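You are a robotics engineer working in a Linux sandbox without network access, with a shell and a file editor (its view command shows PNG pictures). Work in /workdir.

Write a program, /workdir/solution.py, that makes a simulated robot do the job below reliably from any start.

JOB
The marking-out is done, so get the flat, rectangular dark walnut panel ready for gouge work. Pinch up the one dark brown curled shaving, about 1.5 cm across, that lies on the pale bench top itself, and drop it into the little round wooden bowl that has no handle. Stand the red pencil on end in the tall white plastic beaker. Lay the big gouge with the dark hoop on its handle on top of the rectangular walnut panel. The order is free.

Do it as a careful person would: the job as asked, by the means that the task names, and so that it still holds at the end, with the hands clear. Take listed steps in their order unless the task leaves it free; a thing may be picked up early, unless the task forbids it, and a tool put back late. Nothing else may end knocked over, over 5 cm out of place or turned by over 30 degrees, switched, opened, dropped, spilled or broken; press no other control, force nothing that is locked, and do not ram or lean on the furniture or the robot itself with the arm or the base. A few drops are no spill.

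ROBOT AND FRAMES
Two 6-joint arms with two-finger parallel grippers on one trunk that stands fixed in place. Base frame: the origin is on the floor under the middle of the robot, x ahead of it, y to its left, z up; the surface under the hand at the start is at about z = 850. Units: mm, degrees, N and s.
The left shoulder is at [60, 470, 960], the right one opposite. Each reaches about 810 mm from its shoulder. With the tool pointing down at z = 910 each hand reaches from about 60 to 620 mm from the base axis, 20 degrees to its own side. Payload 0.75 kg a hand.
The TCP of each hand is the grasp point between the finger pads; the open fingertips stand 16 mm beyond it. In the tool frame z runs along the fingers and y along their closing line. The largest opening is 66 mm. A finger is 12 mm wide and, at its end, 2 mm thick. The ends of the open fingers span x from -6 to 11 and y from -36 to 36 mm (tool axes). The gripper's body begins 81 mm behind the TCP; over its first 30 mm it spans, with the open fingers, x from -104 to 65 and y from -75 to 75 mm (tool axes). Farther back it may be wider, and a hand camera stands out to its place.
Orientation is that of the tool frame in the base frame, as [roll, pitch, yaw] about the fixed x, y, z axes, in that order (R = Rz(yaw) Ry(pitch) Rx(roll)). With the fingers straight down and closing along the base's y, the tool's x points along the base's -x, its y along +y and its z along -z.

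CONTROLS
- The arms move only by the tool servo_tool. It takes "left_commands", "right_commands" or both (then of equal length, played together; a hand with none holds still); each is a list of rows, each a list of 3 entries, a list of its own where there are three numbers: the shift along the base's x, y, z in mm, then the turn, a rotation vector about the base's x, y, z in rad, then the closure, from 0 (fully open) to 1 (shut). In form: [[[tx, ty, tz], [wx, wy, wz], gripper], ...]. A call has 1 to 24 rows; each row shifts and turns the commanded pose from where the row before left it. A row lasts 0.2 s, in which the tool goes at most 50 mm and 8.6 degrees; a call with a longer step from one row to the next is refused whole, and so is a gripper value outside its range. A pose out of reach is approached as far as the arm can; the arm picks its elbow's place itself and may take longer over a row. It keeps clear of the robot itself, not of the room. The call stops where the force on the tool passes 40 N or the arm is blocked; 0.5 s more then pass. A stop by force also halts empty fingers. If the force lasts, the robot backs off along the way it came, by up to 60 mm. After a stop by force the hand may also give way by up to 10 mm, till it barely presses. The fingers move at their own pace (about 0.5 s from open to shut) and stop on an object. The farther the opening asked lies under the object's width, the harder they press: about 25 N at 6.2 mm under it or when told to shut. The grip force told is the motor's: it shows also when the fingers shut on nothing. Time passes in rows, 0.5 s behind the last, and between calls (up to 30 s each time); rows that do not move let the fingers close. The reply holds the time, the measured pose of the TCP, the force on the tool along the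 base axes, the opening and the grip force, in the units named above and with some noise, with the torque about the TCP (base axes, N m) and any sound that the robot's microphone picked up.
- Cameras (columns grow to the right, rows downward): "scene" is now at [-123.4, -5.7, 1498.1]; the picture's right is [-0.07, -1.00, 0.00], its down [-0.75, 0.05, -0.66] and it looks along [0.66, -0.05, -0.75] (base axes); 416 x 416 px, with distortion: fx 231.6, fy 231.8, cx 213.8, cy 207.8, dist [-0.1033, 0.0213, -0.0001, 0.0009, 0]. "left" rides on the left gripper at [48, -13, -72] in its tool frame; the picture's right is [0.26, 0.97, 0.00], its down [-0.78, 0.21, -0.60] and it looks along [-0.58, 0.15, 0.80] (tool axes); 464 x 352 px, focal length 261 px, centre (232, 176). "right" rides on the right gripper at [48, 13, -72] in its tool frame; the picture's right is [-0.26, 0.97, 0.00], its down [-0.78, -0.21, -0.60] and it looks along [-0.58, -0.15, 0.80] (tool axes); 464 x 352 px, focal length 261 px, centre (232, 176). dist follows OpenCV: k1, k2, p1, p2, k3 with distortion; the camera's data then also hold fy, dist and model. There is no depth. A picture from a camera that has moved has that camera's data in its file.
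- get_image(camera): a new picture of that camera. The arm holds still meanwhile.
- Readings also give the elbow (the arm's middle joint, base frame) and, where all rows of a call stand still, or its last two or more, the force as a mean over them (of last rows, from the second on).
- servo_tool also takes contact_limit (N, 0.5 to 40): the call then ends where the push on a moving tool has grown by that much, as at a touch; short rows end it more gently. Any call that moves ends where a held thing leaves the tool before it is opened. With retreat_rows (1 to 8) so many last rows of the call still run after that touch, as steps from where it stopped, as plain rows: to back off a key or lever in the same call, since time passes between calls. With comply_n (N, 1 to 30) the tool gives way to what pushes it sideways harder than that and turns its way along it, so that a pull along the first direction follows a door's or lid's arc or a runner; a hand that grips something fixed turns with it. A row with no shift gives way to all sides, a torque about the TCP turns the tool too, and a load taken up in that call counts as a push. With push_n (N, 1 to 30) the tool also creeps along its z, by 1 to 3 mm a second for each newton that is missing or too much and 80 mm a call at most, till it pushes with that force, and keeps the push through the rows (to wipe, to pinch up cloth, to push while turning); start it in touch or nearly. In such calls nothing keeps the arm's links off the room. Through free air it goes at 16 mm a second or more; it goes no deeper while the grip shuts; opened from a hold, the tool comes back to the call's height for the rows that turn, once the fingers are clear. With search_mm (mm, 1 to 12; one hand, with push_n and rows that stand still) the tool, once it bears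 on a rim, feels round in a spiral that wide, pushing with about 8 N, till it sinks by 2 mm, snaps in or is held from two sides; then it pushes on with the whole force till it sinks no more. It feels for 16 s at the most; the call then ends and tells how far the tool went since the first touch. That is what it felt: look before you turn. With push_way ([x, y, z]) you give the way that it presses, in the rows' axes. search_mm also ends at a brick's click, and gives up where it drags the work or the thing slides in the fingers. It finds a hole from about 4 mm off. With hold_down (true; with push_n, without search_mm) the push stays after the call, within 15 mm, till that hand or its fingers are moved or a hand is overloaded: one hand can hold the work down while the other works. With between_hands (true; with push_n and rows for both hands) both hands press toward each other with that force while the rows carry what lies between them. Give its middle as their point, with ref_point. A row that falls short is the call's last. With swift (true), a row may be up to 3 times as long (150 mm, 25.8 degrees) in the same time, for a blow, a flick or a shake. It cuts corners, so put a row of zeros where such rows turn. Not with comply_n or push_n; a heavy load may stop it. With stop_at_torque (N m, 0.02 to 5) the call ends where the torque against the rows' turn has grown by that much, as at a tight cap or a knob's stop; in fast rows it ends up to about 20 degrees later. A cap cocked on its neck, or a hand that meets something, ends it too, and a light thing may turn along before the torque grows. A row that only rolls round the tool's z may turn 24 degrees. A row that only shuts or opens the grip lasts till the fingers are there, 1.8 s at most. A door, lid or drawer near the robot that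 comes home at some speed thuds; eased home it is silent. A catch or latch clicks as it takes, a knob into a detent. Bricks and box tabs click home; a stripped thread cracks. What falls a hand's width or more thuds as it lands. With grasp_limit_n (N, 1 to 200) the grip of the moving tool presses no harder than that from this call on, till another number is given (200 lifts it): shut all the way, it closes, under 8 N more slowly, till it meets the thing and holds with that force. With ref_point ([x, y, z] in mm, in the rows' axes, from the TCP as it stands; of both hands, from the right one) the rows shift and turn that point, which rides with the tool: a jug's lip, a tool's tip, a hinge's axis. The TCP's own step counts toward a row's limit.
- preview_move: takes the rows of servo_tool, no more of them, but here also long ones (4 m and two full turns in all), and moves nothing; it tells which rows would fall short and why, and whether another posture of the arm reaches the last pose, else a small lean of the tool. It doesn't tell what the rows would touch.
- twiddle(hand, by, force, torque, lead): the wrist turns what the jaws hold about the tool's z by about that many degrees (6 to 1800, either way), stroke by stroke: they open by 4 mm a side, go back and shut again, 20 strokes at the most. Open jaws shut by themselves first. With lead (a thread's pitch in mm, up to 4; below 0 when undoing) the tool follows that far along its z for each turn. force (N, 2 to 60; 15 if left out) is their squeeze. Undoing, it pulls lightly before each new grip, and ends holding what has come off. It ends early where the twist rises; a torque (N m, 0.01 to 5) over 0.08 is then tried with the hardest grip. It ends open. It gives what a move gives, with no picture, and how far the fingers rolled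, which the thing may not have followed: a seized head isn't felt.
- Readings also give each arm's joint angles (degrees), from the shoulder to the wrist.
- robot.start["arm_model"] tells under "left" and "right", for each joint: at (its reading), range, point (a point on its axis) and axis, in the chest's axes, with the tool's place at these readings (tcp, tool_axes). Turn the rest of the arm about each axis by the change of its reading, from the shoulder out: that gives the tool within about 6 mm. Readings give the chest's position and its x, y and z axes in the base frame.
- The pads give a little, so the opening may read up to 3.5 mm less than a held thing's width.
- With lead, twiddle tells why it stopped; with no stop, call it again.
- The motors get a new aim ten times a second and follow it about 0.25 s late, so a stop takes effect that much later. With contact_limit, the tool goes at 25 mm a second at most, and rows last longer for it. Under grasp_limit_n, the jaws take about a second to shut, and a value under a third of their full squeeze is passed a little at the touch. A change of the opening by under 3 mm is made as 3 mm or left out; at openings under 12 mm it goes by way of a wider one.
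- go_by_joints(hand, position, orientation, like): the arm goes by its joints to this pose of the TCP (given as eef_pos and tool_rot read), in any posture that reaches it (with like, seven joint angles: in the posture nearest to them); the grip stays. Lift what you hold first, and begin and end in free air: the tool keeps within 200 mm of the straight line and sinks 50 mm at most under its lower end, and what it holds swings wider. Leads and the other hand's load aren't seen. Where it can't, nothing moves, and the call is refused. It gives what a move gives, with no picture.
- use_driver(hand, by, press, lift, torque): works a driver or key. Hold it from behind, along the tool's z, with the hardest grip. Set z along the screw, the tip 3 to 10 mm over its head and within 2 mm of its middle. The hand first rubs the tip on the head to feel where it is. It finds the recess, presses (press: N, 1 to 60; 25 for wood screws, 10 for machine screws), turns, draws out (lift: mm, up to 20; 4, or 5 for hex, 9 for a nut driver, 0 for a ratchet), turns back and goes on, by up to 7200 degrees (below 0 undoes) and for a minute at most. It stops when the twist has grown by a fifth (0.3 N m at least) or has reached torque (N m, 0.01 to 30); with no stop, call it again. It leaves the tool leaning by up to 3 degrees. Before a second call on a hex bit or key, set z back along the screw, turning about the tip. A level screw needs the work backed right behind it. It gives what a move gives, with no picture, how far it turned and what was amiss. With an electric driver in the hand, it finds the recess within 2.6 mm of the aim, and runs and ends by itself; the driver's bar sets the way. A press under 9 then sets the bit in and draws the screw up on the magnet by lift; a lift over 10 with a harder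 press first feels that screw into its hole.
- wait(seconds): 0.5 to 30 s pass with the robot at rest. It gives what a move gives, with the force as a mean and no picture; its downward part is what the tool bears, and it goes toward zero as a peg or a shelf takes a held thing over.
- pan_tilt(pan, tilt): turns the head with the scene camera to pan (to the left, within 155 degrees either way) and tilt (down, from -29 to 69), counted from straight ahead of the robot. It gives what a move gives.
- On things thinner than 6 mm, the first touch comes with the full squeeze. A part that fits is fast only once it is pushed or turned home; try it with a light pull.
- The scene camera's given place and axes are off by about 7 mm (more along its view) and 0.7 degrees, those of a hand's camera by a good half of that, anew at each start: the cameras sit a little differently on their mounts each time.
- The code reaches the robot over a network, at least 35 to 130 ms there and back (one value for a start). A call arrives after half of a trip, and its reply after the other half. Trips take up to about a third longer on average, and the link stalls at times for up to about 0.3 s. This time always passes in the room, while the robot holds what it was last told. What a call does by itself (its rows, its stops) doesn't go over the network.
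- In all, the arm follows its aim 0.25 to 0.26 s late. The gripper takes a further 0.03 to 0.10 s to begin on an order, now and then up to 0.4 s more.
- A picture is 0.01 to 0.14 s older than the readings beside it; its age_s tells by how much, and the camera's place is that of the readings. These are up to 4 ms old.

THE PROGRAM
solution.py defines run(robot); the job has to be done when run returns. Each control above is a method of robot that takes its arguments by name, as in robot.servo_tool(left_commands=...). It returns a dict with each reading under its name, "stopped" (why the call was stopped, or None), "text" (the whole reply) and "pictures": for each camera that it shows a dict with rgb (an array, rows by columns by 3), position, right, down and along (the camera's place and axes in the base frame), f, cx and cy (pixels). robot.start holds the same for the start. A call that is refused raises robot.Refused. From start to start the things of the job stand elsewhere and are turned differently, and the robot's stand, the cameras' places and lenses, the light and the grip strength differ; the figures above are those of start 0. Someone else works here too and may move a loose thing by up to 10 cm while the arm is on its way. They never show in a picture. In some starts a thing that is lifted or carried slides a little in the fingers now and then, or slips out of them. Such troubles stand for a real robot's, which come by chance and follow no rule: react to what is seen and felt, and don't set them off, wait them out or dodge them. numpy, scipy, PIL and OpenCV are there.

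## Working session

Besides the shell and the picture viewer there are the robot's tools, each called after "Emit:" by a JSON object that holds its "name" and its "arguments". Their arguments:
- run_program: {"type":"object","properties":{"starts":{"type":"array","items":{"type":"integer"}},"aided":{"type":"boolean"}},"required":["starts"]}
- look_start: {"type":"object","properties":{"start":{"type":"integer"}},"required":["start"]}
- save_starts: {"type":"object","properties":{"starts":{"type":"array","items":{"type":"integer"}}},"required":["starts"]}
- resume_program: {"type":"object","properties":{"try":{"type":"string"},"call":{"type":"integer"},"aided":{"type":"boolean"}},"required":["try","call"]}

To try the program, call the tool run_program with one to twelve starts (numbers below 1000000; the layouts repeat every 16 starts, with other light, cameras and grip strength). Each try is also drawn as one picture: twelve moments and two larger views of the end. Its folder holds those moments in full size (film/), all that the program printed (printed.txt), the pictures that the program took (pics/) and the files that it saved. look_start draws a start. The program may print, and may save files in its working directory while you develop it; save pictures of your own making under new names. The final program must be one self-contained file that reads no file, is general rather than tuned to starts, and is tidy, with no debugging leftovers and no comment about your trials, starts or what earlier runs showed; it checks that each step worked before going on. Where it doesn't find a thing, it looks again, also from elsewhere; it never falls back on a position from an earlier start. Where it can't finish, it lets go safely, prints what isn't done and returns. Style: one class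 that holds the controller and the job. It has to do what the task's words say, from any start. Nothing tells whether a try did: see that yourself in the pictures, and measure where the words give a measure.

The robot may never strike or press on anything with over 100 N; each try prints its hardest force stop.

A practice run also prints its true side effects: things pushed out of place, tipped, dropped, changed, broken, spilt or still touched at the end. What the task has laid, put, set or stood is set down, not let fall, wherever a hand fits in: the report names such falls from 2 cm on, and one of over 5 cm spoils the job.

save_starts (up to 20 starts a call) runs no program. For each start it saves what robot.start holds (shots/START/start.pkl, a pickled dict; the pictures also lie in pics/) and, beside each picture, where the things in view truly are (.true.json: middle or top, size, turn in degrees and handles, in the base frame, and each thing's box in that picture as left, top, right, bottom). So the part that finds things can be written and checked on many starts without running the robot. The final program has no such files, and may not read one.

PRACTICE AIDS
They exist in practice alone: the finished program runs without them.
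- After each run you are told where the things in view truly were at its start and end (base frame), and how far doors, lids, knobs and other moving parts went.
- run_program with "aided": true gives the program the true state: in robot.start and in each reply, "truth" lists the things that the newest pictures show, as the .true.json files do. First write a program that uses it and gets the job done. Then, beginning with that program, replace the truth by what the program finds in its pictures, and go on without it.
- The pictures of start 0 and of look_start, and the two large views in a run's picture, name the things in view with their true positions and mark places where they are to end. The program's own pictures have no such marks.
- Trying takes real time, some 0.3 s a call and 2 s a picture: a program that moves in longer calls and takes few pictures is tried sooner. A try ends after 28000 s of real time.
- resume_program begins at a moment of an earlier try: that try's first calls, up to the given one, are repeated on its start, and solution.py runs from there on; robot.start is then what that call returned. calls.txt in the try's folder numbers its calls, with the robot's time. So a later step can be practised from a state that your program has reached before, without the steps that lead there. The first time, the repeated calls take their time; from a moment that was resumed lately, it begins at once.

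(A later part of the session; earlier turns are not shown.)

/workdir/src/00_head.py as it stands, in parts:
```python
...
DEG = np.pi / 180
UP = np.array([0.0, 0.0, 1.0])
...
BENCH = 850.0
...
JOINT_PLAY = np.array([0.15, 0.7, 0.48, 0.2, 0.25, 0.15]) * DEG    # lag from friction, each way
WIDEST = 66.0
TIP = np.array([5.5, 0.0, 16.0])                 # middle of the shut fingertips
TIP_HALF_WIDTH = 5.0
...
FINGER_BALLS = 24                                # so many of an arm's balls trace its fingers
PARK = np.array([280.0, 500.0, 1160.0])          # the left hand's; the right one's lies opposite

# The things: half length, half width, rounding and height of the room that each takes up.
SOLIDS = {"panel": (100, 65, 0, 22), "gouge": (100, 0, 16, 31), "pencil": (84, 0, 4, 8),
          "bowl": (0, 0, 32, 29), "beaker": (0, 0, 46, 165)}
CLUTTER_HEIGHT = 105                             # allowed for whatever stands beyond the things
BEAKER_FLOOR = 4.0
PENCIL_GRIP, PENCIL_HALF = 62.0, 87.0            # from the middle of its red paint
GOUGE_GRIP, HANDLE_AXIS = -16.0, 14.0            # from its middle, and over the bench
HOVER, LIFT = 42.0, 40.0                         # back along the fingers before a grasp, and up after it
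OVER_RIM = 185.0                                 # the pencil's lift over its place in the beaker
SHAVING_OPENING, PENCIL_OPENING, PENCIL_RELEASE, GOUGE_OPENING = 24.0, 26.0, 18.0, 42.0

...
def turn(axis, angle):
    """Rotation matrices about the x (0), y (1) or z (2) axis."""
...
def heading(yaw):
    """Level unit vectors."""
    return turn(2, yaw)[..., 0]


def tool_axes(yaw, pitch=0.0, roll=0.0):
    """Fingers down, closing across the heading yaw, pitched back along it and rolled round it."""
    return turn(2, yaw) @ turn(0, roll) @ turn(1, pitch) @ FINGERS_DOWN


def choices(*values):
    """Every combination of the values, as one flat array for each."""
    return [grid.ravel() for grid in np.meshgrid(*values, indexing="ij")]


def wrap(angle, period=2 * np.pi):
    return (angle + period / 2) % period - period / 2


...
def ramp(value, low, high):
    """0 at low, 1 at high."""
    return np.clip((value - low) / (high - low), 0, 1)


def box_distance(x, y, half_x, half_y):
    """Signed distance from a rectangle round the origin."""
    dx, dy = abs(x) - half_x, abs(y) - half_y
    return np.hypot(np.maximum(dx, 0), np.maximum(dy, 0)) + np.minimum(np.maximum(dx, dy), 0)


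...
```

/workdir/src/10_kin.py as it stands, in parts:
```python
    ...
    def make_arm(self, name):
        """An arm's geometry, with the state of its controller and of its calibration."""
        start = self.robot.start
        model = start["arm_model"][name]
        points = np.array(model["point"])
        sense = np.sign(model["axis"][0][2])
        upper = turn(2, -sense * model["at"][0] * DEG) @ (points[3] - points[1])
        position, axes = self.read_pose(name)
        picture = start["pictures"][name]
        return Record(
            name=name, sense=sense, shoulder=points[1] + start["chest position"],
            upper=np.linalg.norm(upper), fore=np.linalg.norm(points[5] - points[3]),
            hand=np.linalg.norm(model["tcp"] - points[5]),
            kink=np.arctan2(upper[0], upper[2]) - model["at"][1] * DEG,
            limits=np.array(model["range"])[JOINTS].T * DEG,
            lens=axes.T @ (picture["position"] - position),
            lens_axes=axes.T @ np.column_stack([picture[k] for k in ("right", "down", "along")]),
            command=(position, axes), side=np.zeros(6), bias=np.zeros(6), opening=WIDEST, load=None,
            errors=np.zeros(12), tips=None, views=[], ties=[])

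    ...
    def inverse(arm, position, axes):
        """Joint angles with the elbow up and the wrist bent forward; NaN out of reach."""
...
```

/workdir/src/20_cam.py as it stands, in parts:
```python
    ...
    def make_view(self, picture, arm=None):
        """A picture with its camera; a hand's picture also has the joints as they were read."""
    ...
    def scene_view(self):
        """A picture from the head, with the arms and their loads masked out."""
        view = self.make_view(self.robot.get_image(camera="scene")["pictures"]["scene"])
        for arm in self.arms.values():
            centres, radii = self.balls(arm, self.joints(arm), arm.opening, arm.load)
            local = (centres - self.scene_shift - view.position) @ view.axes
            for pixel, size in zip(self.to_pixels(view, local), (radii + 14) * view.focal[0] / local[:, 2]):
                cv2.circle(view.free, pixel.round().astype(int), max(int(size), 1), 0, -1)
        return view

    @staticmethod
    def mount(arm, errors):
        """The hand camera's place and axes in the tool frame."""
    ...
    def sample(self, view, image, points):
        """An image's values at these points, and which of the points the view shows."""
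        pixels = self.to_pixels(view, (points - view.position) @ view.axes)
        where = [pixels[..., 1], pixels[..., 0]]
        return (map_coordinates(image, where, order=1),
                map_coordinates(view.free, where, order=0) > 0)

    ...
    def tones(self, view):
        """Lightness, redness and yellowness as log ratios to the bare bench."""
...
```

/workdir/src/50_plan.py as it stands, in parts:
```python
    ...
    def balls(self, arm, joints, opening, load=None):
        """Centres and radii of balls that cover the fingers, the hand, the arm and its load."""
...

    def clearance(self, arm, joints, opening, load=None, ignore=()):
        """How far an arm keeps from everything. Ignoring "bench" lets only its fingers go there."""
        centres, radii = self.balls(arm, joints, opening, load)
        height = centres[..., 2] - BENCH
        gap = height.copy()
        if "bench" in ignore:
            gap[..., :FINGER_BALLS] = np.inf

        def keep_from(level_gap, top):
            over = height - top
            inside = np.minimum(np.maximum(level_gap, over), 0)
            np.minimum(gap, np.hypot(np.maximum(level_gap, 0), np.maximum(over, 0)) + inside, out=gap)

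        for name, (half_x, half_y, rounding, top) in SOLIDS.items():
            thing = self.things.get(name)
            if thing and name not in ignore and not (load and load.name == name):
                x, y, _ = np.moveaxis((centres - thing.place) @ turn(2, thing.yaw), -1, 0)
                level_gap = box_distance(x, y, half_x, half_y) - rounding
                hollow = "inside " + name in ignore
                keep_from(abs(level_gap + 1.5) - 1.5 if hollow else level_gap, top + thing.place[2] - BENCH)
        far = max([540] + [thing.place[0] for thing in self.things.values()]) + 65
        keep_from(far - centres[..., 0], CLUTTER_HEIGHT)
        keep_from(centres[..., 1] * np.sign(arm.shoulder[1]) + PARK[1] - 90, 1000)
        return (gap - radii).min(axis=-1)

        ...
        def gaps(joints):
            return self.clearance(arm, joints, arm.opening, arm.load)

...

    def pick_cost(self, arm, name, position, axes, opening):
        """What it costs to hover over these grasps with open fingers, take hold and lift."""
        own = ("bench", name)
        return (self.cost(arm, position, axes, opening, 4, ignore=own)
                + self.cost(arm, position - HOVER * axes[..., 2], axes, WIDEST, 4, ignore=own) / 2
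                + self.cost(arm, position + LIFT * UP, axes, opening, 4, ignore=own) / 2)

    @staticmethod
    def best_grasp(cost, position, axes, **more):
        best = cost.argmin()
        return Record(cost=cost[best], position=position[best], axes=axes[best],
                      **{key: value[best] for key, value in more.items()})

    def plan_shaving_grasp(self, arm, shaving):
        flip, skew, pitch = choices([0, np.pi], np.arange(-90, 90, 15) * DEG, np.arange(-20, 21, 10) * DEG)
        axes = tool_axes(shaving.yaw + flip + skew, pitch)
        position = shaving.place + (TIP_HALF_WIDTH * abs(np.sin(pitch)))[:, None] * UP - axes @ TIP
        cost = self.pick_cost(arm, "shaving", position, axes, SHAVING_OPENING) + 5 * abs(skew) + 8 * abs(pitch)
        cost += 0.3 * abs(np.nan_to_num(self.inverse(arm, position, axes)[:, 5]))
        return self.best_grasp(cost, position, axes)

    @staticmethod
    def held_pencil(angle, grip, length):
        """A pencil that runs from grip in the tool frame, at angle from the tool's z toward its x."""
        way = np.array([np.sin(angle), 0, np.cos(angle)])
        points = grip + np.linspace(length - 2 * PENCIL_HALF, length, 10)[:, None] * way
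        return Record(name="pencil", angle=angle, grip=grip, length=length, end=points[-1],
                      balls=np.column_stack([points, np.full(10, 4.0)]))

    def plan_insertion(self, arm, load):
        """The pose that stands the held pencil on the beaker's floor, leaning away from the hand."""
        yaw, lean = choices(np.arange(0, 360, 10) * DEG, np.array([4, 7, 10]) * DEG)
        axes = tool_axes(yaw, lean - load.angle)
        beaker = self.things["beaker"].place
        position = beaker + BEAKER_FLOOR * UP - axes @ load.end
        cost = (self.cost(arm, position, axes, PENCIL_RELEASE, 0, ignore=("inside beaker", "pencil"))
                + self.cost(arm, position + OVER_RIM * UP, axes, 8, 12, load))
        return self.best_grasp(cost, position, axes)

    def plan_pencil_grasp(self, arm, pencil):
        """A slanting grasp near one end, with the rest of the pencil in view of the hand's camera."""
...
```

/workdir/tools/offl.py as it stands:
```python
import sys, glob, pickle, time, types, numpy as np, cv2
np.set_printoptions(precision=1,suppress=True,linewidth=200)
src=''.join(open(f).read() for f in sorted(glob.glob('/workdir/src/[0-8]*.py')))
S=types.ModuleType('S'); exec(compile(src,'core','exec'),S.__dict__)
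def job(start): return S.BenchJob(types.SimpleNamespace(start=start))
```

View /workdir/start0/pics/000_scene.png

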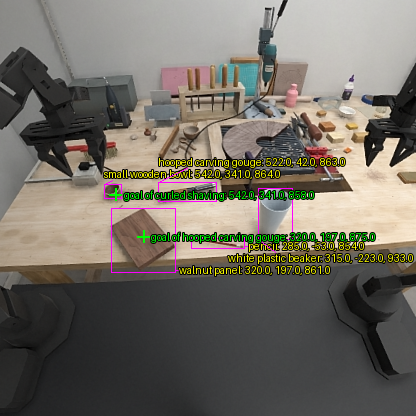

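```bash
cd /workdir; python - <<'EOF'
import re
def sub(f,a,b,n=1):
    s=open(f).read(); assert a in s,(f,a); open(f,'w').write(s.replace(a,b) if n==0 else s.replace(a,b,n))
sub('src/10_kin.py',"command=(position, axes), side=np.zeros(6), bias=np.zeros(6), opening=WIDEST, load=None,",
 "command=(position, axes), rising=np.ones(6, bool), lags=np.array([-JOINT_PLAY, JOINT_PLAY]),\n            closure=0.0, opening=WIDEST, load=None,")
sub('src/20_cam.py',"with the arms and their loads masked out","with the arms masked out")
sub('src/20_cam.py',"arm.opening, arm.load)","arm.opening)")
sub('src/00_head.py',"PARK = np","FAST, CAREFUL, SLOW = 34.0, 18.0, 8.0             # paces, in mm a row\nPARK = np")
s=open('src/50_plan.py').read()
i=s.index("    def pick_cost")
s=s[:i]+'''    def pick_cost(self, arm, name, position, axes, opening):
        """What it costs to hover over these grasps with open fingers, take hold and lift."""
        own = ("bench", name) + (("panel",) if self.things[name].place[2] > BENCH else ())
        return (self.cost(arm, position, axes, opening, 4, ignore=own)
                + self.cost(arm, position - HOVER * axes[..., 2], axes, WIDEST, 4, ignore=own) / 2
                + self.cost(arm, position + LIFT * UP, axes, opening, 4, ignore=own) / 2)

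    @staticmethod
    def cheapest(cost, position, axes, **more):
        best = cost.argmin()
        return Record(cost=cost[best], position=position[best], axes=axes[best],
                      **{key: value[best] for key, value in more.items()})

    @staticmethod
    def straddle(thing, along, axis_height, axes, opening):
        """TCPs from which fingers that reach down to a long thing's floor close on its axis,
        and how deep between the fingers the axis then lies."""
        sag = abs(axes[:, 2, 1]) * (opening / 2 + 2) + abs(axes[:, 2, 0]) * TIP_HALF_WIDTH
        depth = (axis_height - sag) / -axes[:, 2, 2]
        point = thing.place + np.multiply.outer(along, heading(thing.yaw)) + axis_height * UP
        return point - axes @ TIP + axes[..., 2] * depth[:, None], depth

    @staticmethod
    def as_load(name, thing, position, axes):
        """A thing as it lies, in the frame of the tool that takes it."""
        half, _, radius, top = SOLIDS[name]
        points = thing.place + top / 2 * UP + np.linspace(-half, half, 11)[:, None] * heading(thing.yaw)
        return Record(name=name, balls=np.column_stack([(points - position) @ axes, np.full(11, radius)]),
                      foot=(thing.place - position) @ axes, axes=turn(2, -thing.yaw) @ axes)

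    def laying(self, arm, load, places, yaws):
        """The poses that lay a load at these places, the same side up as before, and their costs."""
        axes = turn(2, yaws) @ load.axes
        position = places - axes @ load.foot
        own = ("bench", load.name) + (("panel",) if np.max(places[..., 2]) > BENCH else ())
        cost = (self.cost(arm, position, axes, OPENINGS[load.name], 8, ignore=own)
                + self.cost(arm, position + LIFT * UP, axes, OPENINGS[load.name], 10, load) / 2
                + self.cost(arm, position - HOVER * axes[..., 2], axes, OPENINGS[load.name], 8, ignore=own) / 2)
        return cost, position, axes

    def plan_shaving_grasp(self, arm, shaving):
        flip, skew, pitch = choices([0, np.pi], np.arange(-90, 90, 15) * DEG, np.arange(-20, 21, 10) * DEG)
        axes = tool_axes(shaving.yaw + flip + skew, pitch)
        position = self.straddle(shaving, 0, 2, axes, 0)[0]
        cost = self.pick_cost(arm, "shaving", position, axes, OPENINGS["shaving"]) + 5 * abs(skew) + 8 * abs(pitch)
        cost += 0.3 * abs(np.nan_to_num(self.inverse(arm, position, axes)[:, 5]))
        return self.cheapest(cost, position, axes)

    def plan_drop(self, arm):
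        """The pose with the fingertips in the bowl's mouth."""
        bowl = self.things["bowl"].place
        yaw, pitch = choices(np.arange(-90, 91, 15) * DEG, np.arange(-30, 11, 10) * DEG)
        axes = tool_axes(np.arctan2(*(bowl - arm.shoulder)[1::-1]) + yaw, pitch)
        position = bowl + DROP_HEIGHT * UP - axes @ TIP
        cost = (self.cost(arm, position, axes, RELEASE, 4, ignore=("inside bowl", "shaving", "bench"))
                + self.cost(arm, position + LIFT * UP, axes, RELEASE, 10, ignore=("shaving",)))
        return self.cheapest(cost + 0.5 * abs(yaw) + 6 * abs(pitch), position, axes)

    def plan_insertion(self, arm, load):
        """The pose that stands the held pencil on the beaker's floor, side-on to the head's camera."""
        ends = load.balls[[0, -1], :3]
        foot, top = ends[np.argsort(-np.linalg.norm(ends, axis=1))]
        angle = np.arctan2(*(foot - top)[::2])
        yaw, lean = choices(np.arange(0, 360, 10) * DEG, np.array([4, 7, 10]) * DEG)
        axes = tool_axes(yaw, lean - angle)
        position = self.things["beaker"].place + (BEAKER_FLOOR + 4) * UP - axes @ foot
        cost = (self.cost(arm, position, axes, RELEASE, 3, ignore=("inside beaker", "pencil"))
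                + self.cost(arm, position + OVER_RIM * UP, axes, 8, 12, load))
        sight = position + OVER_RIM * UP - self.robot.start["pictures"]["scene"]["position"]
        cost += 3 * ramp(abs((sight * axes[..., 1]).sum(axis=1)) / np.linalg.norm(sight, axis=1), 0.6, 0.35)
        return self.cheapest(cost, position, axes)

    def plan_pencil_grasp(self, arm, pencil, insertions=None):
        """A slanting grasp near one end, from which the pencil can be stood in the beaker."""
        insertions = {} if insertions is None else insertions
        end, pitch = choices([1, -1], np.array([25, 30, 35, 40, 45]) * DEG)
        axes = tool_axes(pencil.yaw + np.pi * (end < 0), pitch)
        position = self.straddle(pencil, end * PENCIL_GRIP, 4, axes, 0)[0]
        cost = self.pick_cost(arm, "pencil", position, axes, OPENINGS["pencil"]) + 5 * abs(pitch - 33 * DEG)
        for i in np.flatnonzero(np.isfinite(cost)):
            if (arm.name, pitch[i]) not in insertions:
                load = self.as_load("pencil", pencil, position[i], axes[i])
                insertions[arm.name, pitch[i]] = self.plan_insertion(arm, load).cost
            cost[i] += insertions[arm.name, pitch[i]]
        return self.cheapest(cost, position, axes)

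    def plan_middle_grasp(self, arm, pencil):
        """An upright grasp, to move the pencil on the bench."""
        flip, pitch, roll, along = choices([0, np.pi], np.arange(-40, 41, 10) * DEG,
                                           np.array([-8, 0, 8]) * DEG, np.arange(-60, 61, 20))
        axes = tool_axes(pencil.yaw + flip, pitch, roll)
        position = self.straddle(pencil, along, 4, axes, OPENINGS["pencil"])[0]
        cost = self.pick_cost(arm, "pencil", position, axes, OPENINGS["pencil"])
        cost += 3 * abs(pitch) + 20 * abs(roll) + abs(along) / 40
        cost += 0.3 * abs(np.nan_to_num(self.inverse(arm, position, axes)[:, 5]))
        return self.cheapest(cost, position, axes)

    def plan_better_place(self, arm, load, view):
        """The pose that lays the pencil on bare bench where it can be taken by its end."""
        pencil = self.things["pencil"]
        x, y, yaws = choices(np.arange(0, 161, 40), np.arange(-240, 241, 40), np.arange(-90, 91, 15) * DEG)
        places, yaws = np.column_stack([pencil.place[0] + x - 40, pencil.place[1] + y, 0 * x + BENCH]), yaws + pencil.yaw
        line = places[:, None] + np.linspace(-100, 100, 21)[:, None] * heading(yaws)[:, None]
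        nearest = pencil.place[0] - 100 * abs(np.cos(pencil.yaw))
        light, shown = self.sample(view, self.tones(view)[..., 0], line - self.scene_shift)
        bare = (shown & (light > -0.45)).mean(axis=1) > 0.9
        cost, position, axes = self.laying(arm, load, places, yaws)
        cost += np.linalg.norm(places - pencil.place, axis=1) / 100 + abs(yaws - pencil.yaw) / 2
        cost += 4 * ramp(self.gaps(line, ("pencil", "bench")).min(axis=1), 45, 12) ** 2
        cost[~bare | (line[..., 0].min(axis=1) < nearest) | (self.gaps(line, ("pencil", "bench")).min(axis=1) < 12)] = np.inf
        total, insertions = np.full(len(cost), np.inf), {}
        for i in np.argsort(cost)[:np.isfinite(cost).sum()]:
            if cost[i] > total.min():
                break
            there = Record(place=places[i], yaw=yaws[i])
            total[i] = cost[i] + 2 * min(self.plan_pencil_grasp(a, there, insertions).cost for a in self.arms.values())
        return self.cheapest(total, position, axes, place=places, yaw=yaws)

    def plan_laying(self, arm, load):
        """The pose that lays the held gouge along the panel."""
        panel = self.things["panel"]
        flip, skew, aside = choices([0, np.pi], np.arange(-30, 31, 10) * DEG, [0, -15, 15])
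        places = panel.place + SOLIDS["panel"][3] * UP + aside[:, None] * heading(panel.yaw + np.pi / 2)
        yaws = panel.yaw + flip + skew
        cost, position, axes = self.laying(arm, load, places, yaws)
        cost += 2 * skew ** 2 + abs(aside) / 10 + 0.2 * abs(wrap(yaws - self.things["gouge"].yaw))
        return self.cheapest(cost, position, axes, place=places, yaw=yaws)

    def plan_gouge_grasp(self, arm, gouge):
        """A grasp round the handle near the balance point, slanting no more than the reach needs."""
        flip, pitch, roll, along = choices([0, np.pi], np.arange(-45, 46, 5) * DEG,
                                           np.arange(-30, 31, 5) * DEG, GOUGE_GRIP - np.array([0, 12, 24, 36]))
        axes = tool_axes(gouge.yaw + flip, pitch, roll)
        position, depth = self.straddle(gouge, along, HANDLE_AXIS, axes, OPENINGS["gouge"])
        cost = self.pick_cost(arm, "gouge", position, axes, OPENINGS["gouge"]) + 4 * ramp(depth, 12, 0) ** 2
        cost += 2 * pitch ** 2 + 2 * np.minimum(pitch, 0) ** 2 + 8 * roll ** 2 + (GOUGE_GRIP - along) / 14
        total = np.full(len(cost), np.inf)
        for i in np.argsort(cost):
            if cost[i] >= total.min():
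                break
            total[i] = cost[i] + self.plan_laying(arm, self.as_load("gouge", gouge, position[i], axes[i])).cost
        return self.cheapest(total, position, axes, dbg=np.c_[flip/DEG, pitch/DEG, roll/DEG, along, depth])

'''
a=s.index("    def clearance"); b=s.index("    @staticmethod\n    def strain")
s=s[:a]+'''    def gaps(self, points, ignore=()):
        """How far points lie from the things, and from the clutter behind them."""
        def distance(level_gap, top):
            over = points[..., 2] - top
            inside = np.minimum(np.maximum(level_gap, over), 0)
            return np.hypot(np.maximum(level_gap, 0), np.maximum(over, 0)) + inside

        far = max([540] + [thing.place[0] for thing in self.things.values()]) + 65
        gap = distance(far - points[..., 0], BENCH + CLUTTER_HEIGHT)
        for name, thing in self.things.items():
            if name not in ignore:
                half_x, half_y, rounding, top = SOLIDS[name]
                x, y, _ = np.moveaxis((points - thing.place) @ turn(2, thing.yaw), -1, 0)
                level_gap = box_distance(x, y, half_x, half_y) - rounding
                if "inside " + name in ignore:
                    level_gap = abs(level_gap + 1.5) - 1.5
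                gap = np.minimum(gap, distance(level_gap, thing.place[2] + top))
        return gap

    def clearance(self, arm, joints, opening, load=None, ignore=()):
        """How far an arm keeps from everything. Ignoring "bench" lets only its fingers go there."""
        centres, radii = self.balls(arm, joints, opening, load)
        height = centres[..., 2] - BENCH
        if "bench" in ignore:
            height[..., :FINGER_BALLS] = np.inf
        other_arm = centres[..., 1] * np.sign(arm.shoulder[1]) + PARK[1] - 90
        things = self.gaps(centres, ignore + ((load.name,) if load else ()))
        return (np.minimum.reduce([height, other_arm, things]) - radii).min(axis=-1)

'''+s[b:]
open('src/50_plan.py','w').write(s)
sub('src/00_head.py','''SHAVING_OPENING, PENCIL_OPENING, PENCIL_RELEASE, GOUGE_OPENING = 24.0, 26.0, 18.0, 42.0''',
'''DROP_HEIGHT = 20.0                               # of the fingertips in the bowl, over the bench
OPENINGS = {"shaving": 24.0, "pencil": 26.0, "gouge": 40.0}
WIDTHS = {"shaving": (0.6, 21), "pencil": (3, 11), "gouge": (17, 34)}      # as read when held
RELEASE = 18.0                                   # the opening inside the bowl and the beaker''')
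sub('src/00_head.py','PENCIL_GRIP, PENCIL_HALF = 62.0, 87.0            #','PENCIL_GRIP = 62.0                               #')
sub('src/00_head.py','''"gouge": (100, 0, 16, 31), "pencil": (84, 0, 4, 8),
          "bowl": (0, 0, 32, 29), "beaker": (0, 0, 46, 165)}''','''"gouge": (100, 0, 15, 30), "pencil": (83, 0, 4, 8),
          "shaving": (7, 0, 2.5, 5), "bowl": (0, 0, 31, 29), "beaker": (0, 0, 46, 165)}''')
EOF
cat > tools/t_plan.py <<'EOF'
import sys; sys.path.insert(0,'tools')
from offl import *
import json
np.set_printoptions(precision=0)
N={'panel':'walnut panel','gouge':'hooped carving gouge','pencil':'pencil','bowl':'small wooden bowl','beaker':'white plastic beaker'}
for s in range(16):
    d=pickle.load(open(f'shots/{s}/start.pkl','rb')); j=job(d); T={t['name']:t for t in json.load(open(f'shots/{s}/pics/000_scene.true.json'))['things']}
    for n in N: j.things[n]=S.Record(place=np.array(T[N[n]]['centre'][:2]+[850.]),yaw=np.radians(T[N[n]]['yaw']))
    o='%2d'%s; t0=time.time()
    g,h=min([(j.plan_gouge_grasp(arm,j.things['gouge']),h) for h,arm in j.arms.items()],key=lambda a:a[0].cost); o+=' | G%s %.1f %s'%(h[0],g.cost,g.dbg)
    o+=' | drop %.1f'%j.plan_drop(j.arms['left']).cost
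    p=j.things['pencil']; arm=j.arms['right']
    g=j.plan_pencil_grasp(arm,p); o+=' | P %.1f'%(g.cost)
    if np.isfinite(g.cost):
        i=j.plan_insertion(arm,j.as_load('pencil',p,g.position,g.axes)); q=j.inverse(arm,i.position,i.axes)
        o+=' a%.0f gp %.0f ins %s gap %.0f'%(np.degrees(np.arccos(-g.axes[2,2])),j.clearance(arm,j.inverse(arm,g.position,g.axes),26,None,('bench','pencil')),np.degrees(q)[3:],j.clearance(arm,q,18,None,("inside beaker","pencil")))
    if g.cost>6:
        g,arm=min([(j.plan_middle_grasp(arm,p),arm) for h,arm in j.arms.items()],key=lambda a:a[0].cost)
        b=j.plan_better_place(arm,j.as_load('pencil',p,g.position,g.axes),j.make_view(d['pictures']['scene']))
        o+=' | M%s %.1f -> %.1f %s %.0f -> %s %.0f P %.1f'%(arm.name[0],g.cost,b.cost,p.place[:2],np.degrees(p.yaw),b.place[:2],np.degrees(b.yaw),j.plan_pencil_grasp(j.arms['right'],b).cost)
    print(o,'%.1fs'%(time.time()-t0))
EOF
python tools/t_plan.py
```

```text
 0 | Gl 0.6 [180.  20.  -5. -16.  11.] | drop 1.9 | P inf | Mr 0.1 -> 6.1 [285. -53.] 75 -> [365. -53.] 135 P 2.4 0.5s
 1 | Gr 1.5 [180.  15.  15. -16.   8.] | drop 1.9 | P inf | Mr 0.0 -> 6.0 [274. -10.] 67 -> [274. -10.] 97 P 2.9 0.3s
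 2 | Gl 1.1 [180.  35.  -5. -16.  11.] | drop 3.7 | P inf | Mr 0.3 -> 6.0 [ 326. -116.] -78 -> [ 406. -156.] -48 P 2.4 0.3s
 3 | Gr 4.4 [180.  25.  15. -40.   7.] | drop 1.9 | P 3.7 a35 gp 34 ins [  46.   80. -104.] gap 9 0.1s
 4 | Gl 1.6 [  0.  10. -15. -16.   8.] | drop 1.9 | P 2.4 a35 gp 34 ins [ 44.  47. -70.] gap 9 0.1s
 5 | Gl 1.8 [180.  15. -15. -16.   8.] | drop 1.9 | P 3.0 a35 gp 34 ins [ 48.  50. -78.] gap 9 0.1s
 6 | Gl 2.0 [  0.  25. -15. -16.   7.] | drop 1.9 | P 4.6 a35 gp 34 ins [ 45.  51. -72.] gap 9 0.0s
 7 | Gl 2.0 [  0.   5. -20. -16.   6.] | drop 2.3 | P 4.0 a35 gp 17 ins [ 47.  55. -79.] gap 9 0.0s
 8 | Gl 1.4 [  0.  25. -10. -16.   9.] | drop 1.9 | P 2.4 a35 gp 34 ins [ 48.  64. -89.] gap 9 0.1s
 9 | Gr 2.8 [  0.  15.  10. -16.   9.] | drop 1.9 | P inf | Mr 0.0 -> 5.5 [278. -82.] -113 -> [278. -82.] -83 P 2.6 0.5s
10 | Gr 1.6 [180.  15.  15. -16.   8.] | drop 1.9 | P 3.6 a35 gp 34 ins [ 49.  61. -92.] gap 9 0.1s
11 | Gl 2.0 [  0.  35. -10. -16.   9.] | drop 1.9 | P inf | Ml 0.1 -> 7.2 [329.   7.] 101 -> [329. 207.] 86 P 2.5 0.2s
12 | Gl 2.6 [180.  15. -20. -16.   6.] | drop 1.9 | P 9.3 a30 gp 8 ins [ 57.  53. -92.] gap 5 | Mr 0.1 -> 5.5 [289. -22.] -135 -> [329. -22.] -165 P 2.4 0.6s
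13 | Gl 1.2 [180.   0. -15. -16.   9.] | drop 1.9 | P 2.4 a35 gp 34 ins [ 47.  56. -82.] gap 9 0.1s
14 | Gr 1.4 [  0.  15.  15. -16.   8.] | drop 1.9 | P 2.7 a35 gp 29 ins [  47.   75. -102.] gap 9 0.1s
15 | Gl 2.3 [  0.  30. -10. -16.   9.] | drop 1.9 | P inf | Mr 0.5 -> 5.2 [ 283. -223.] -137 -> [ 283. -223.] -92 P 2.4 1.0s
```

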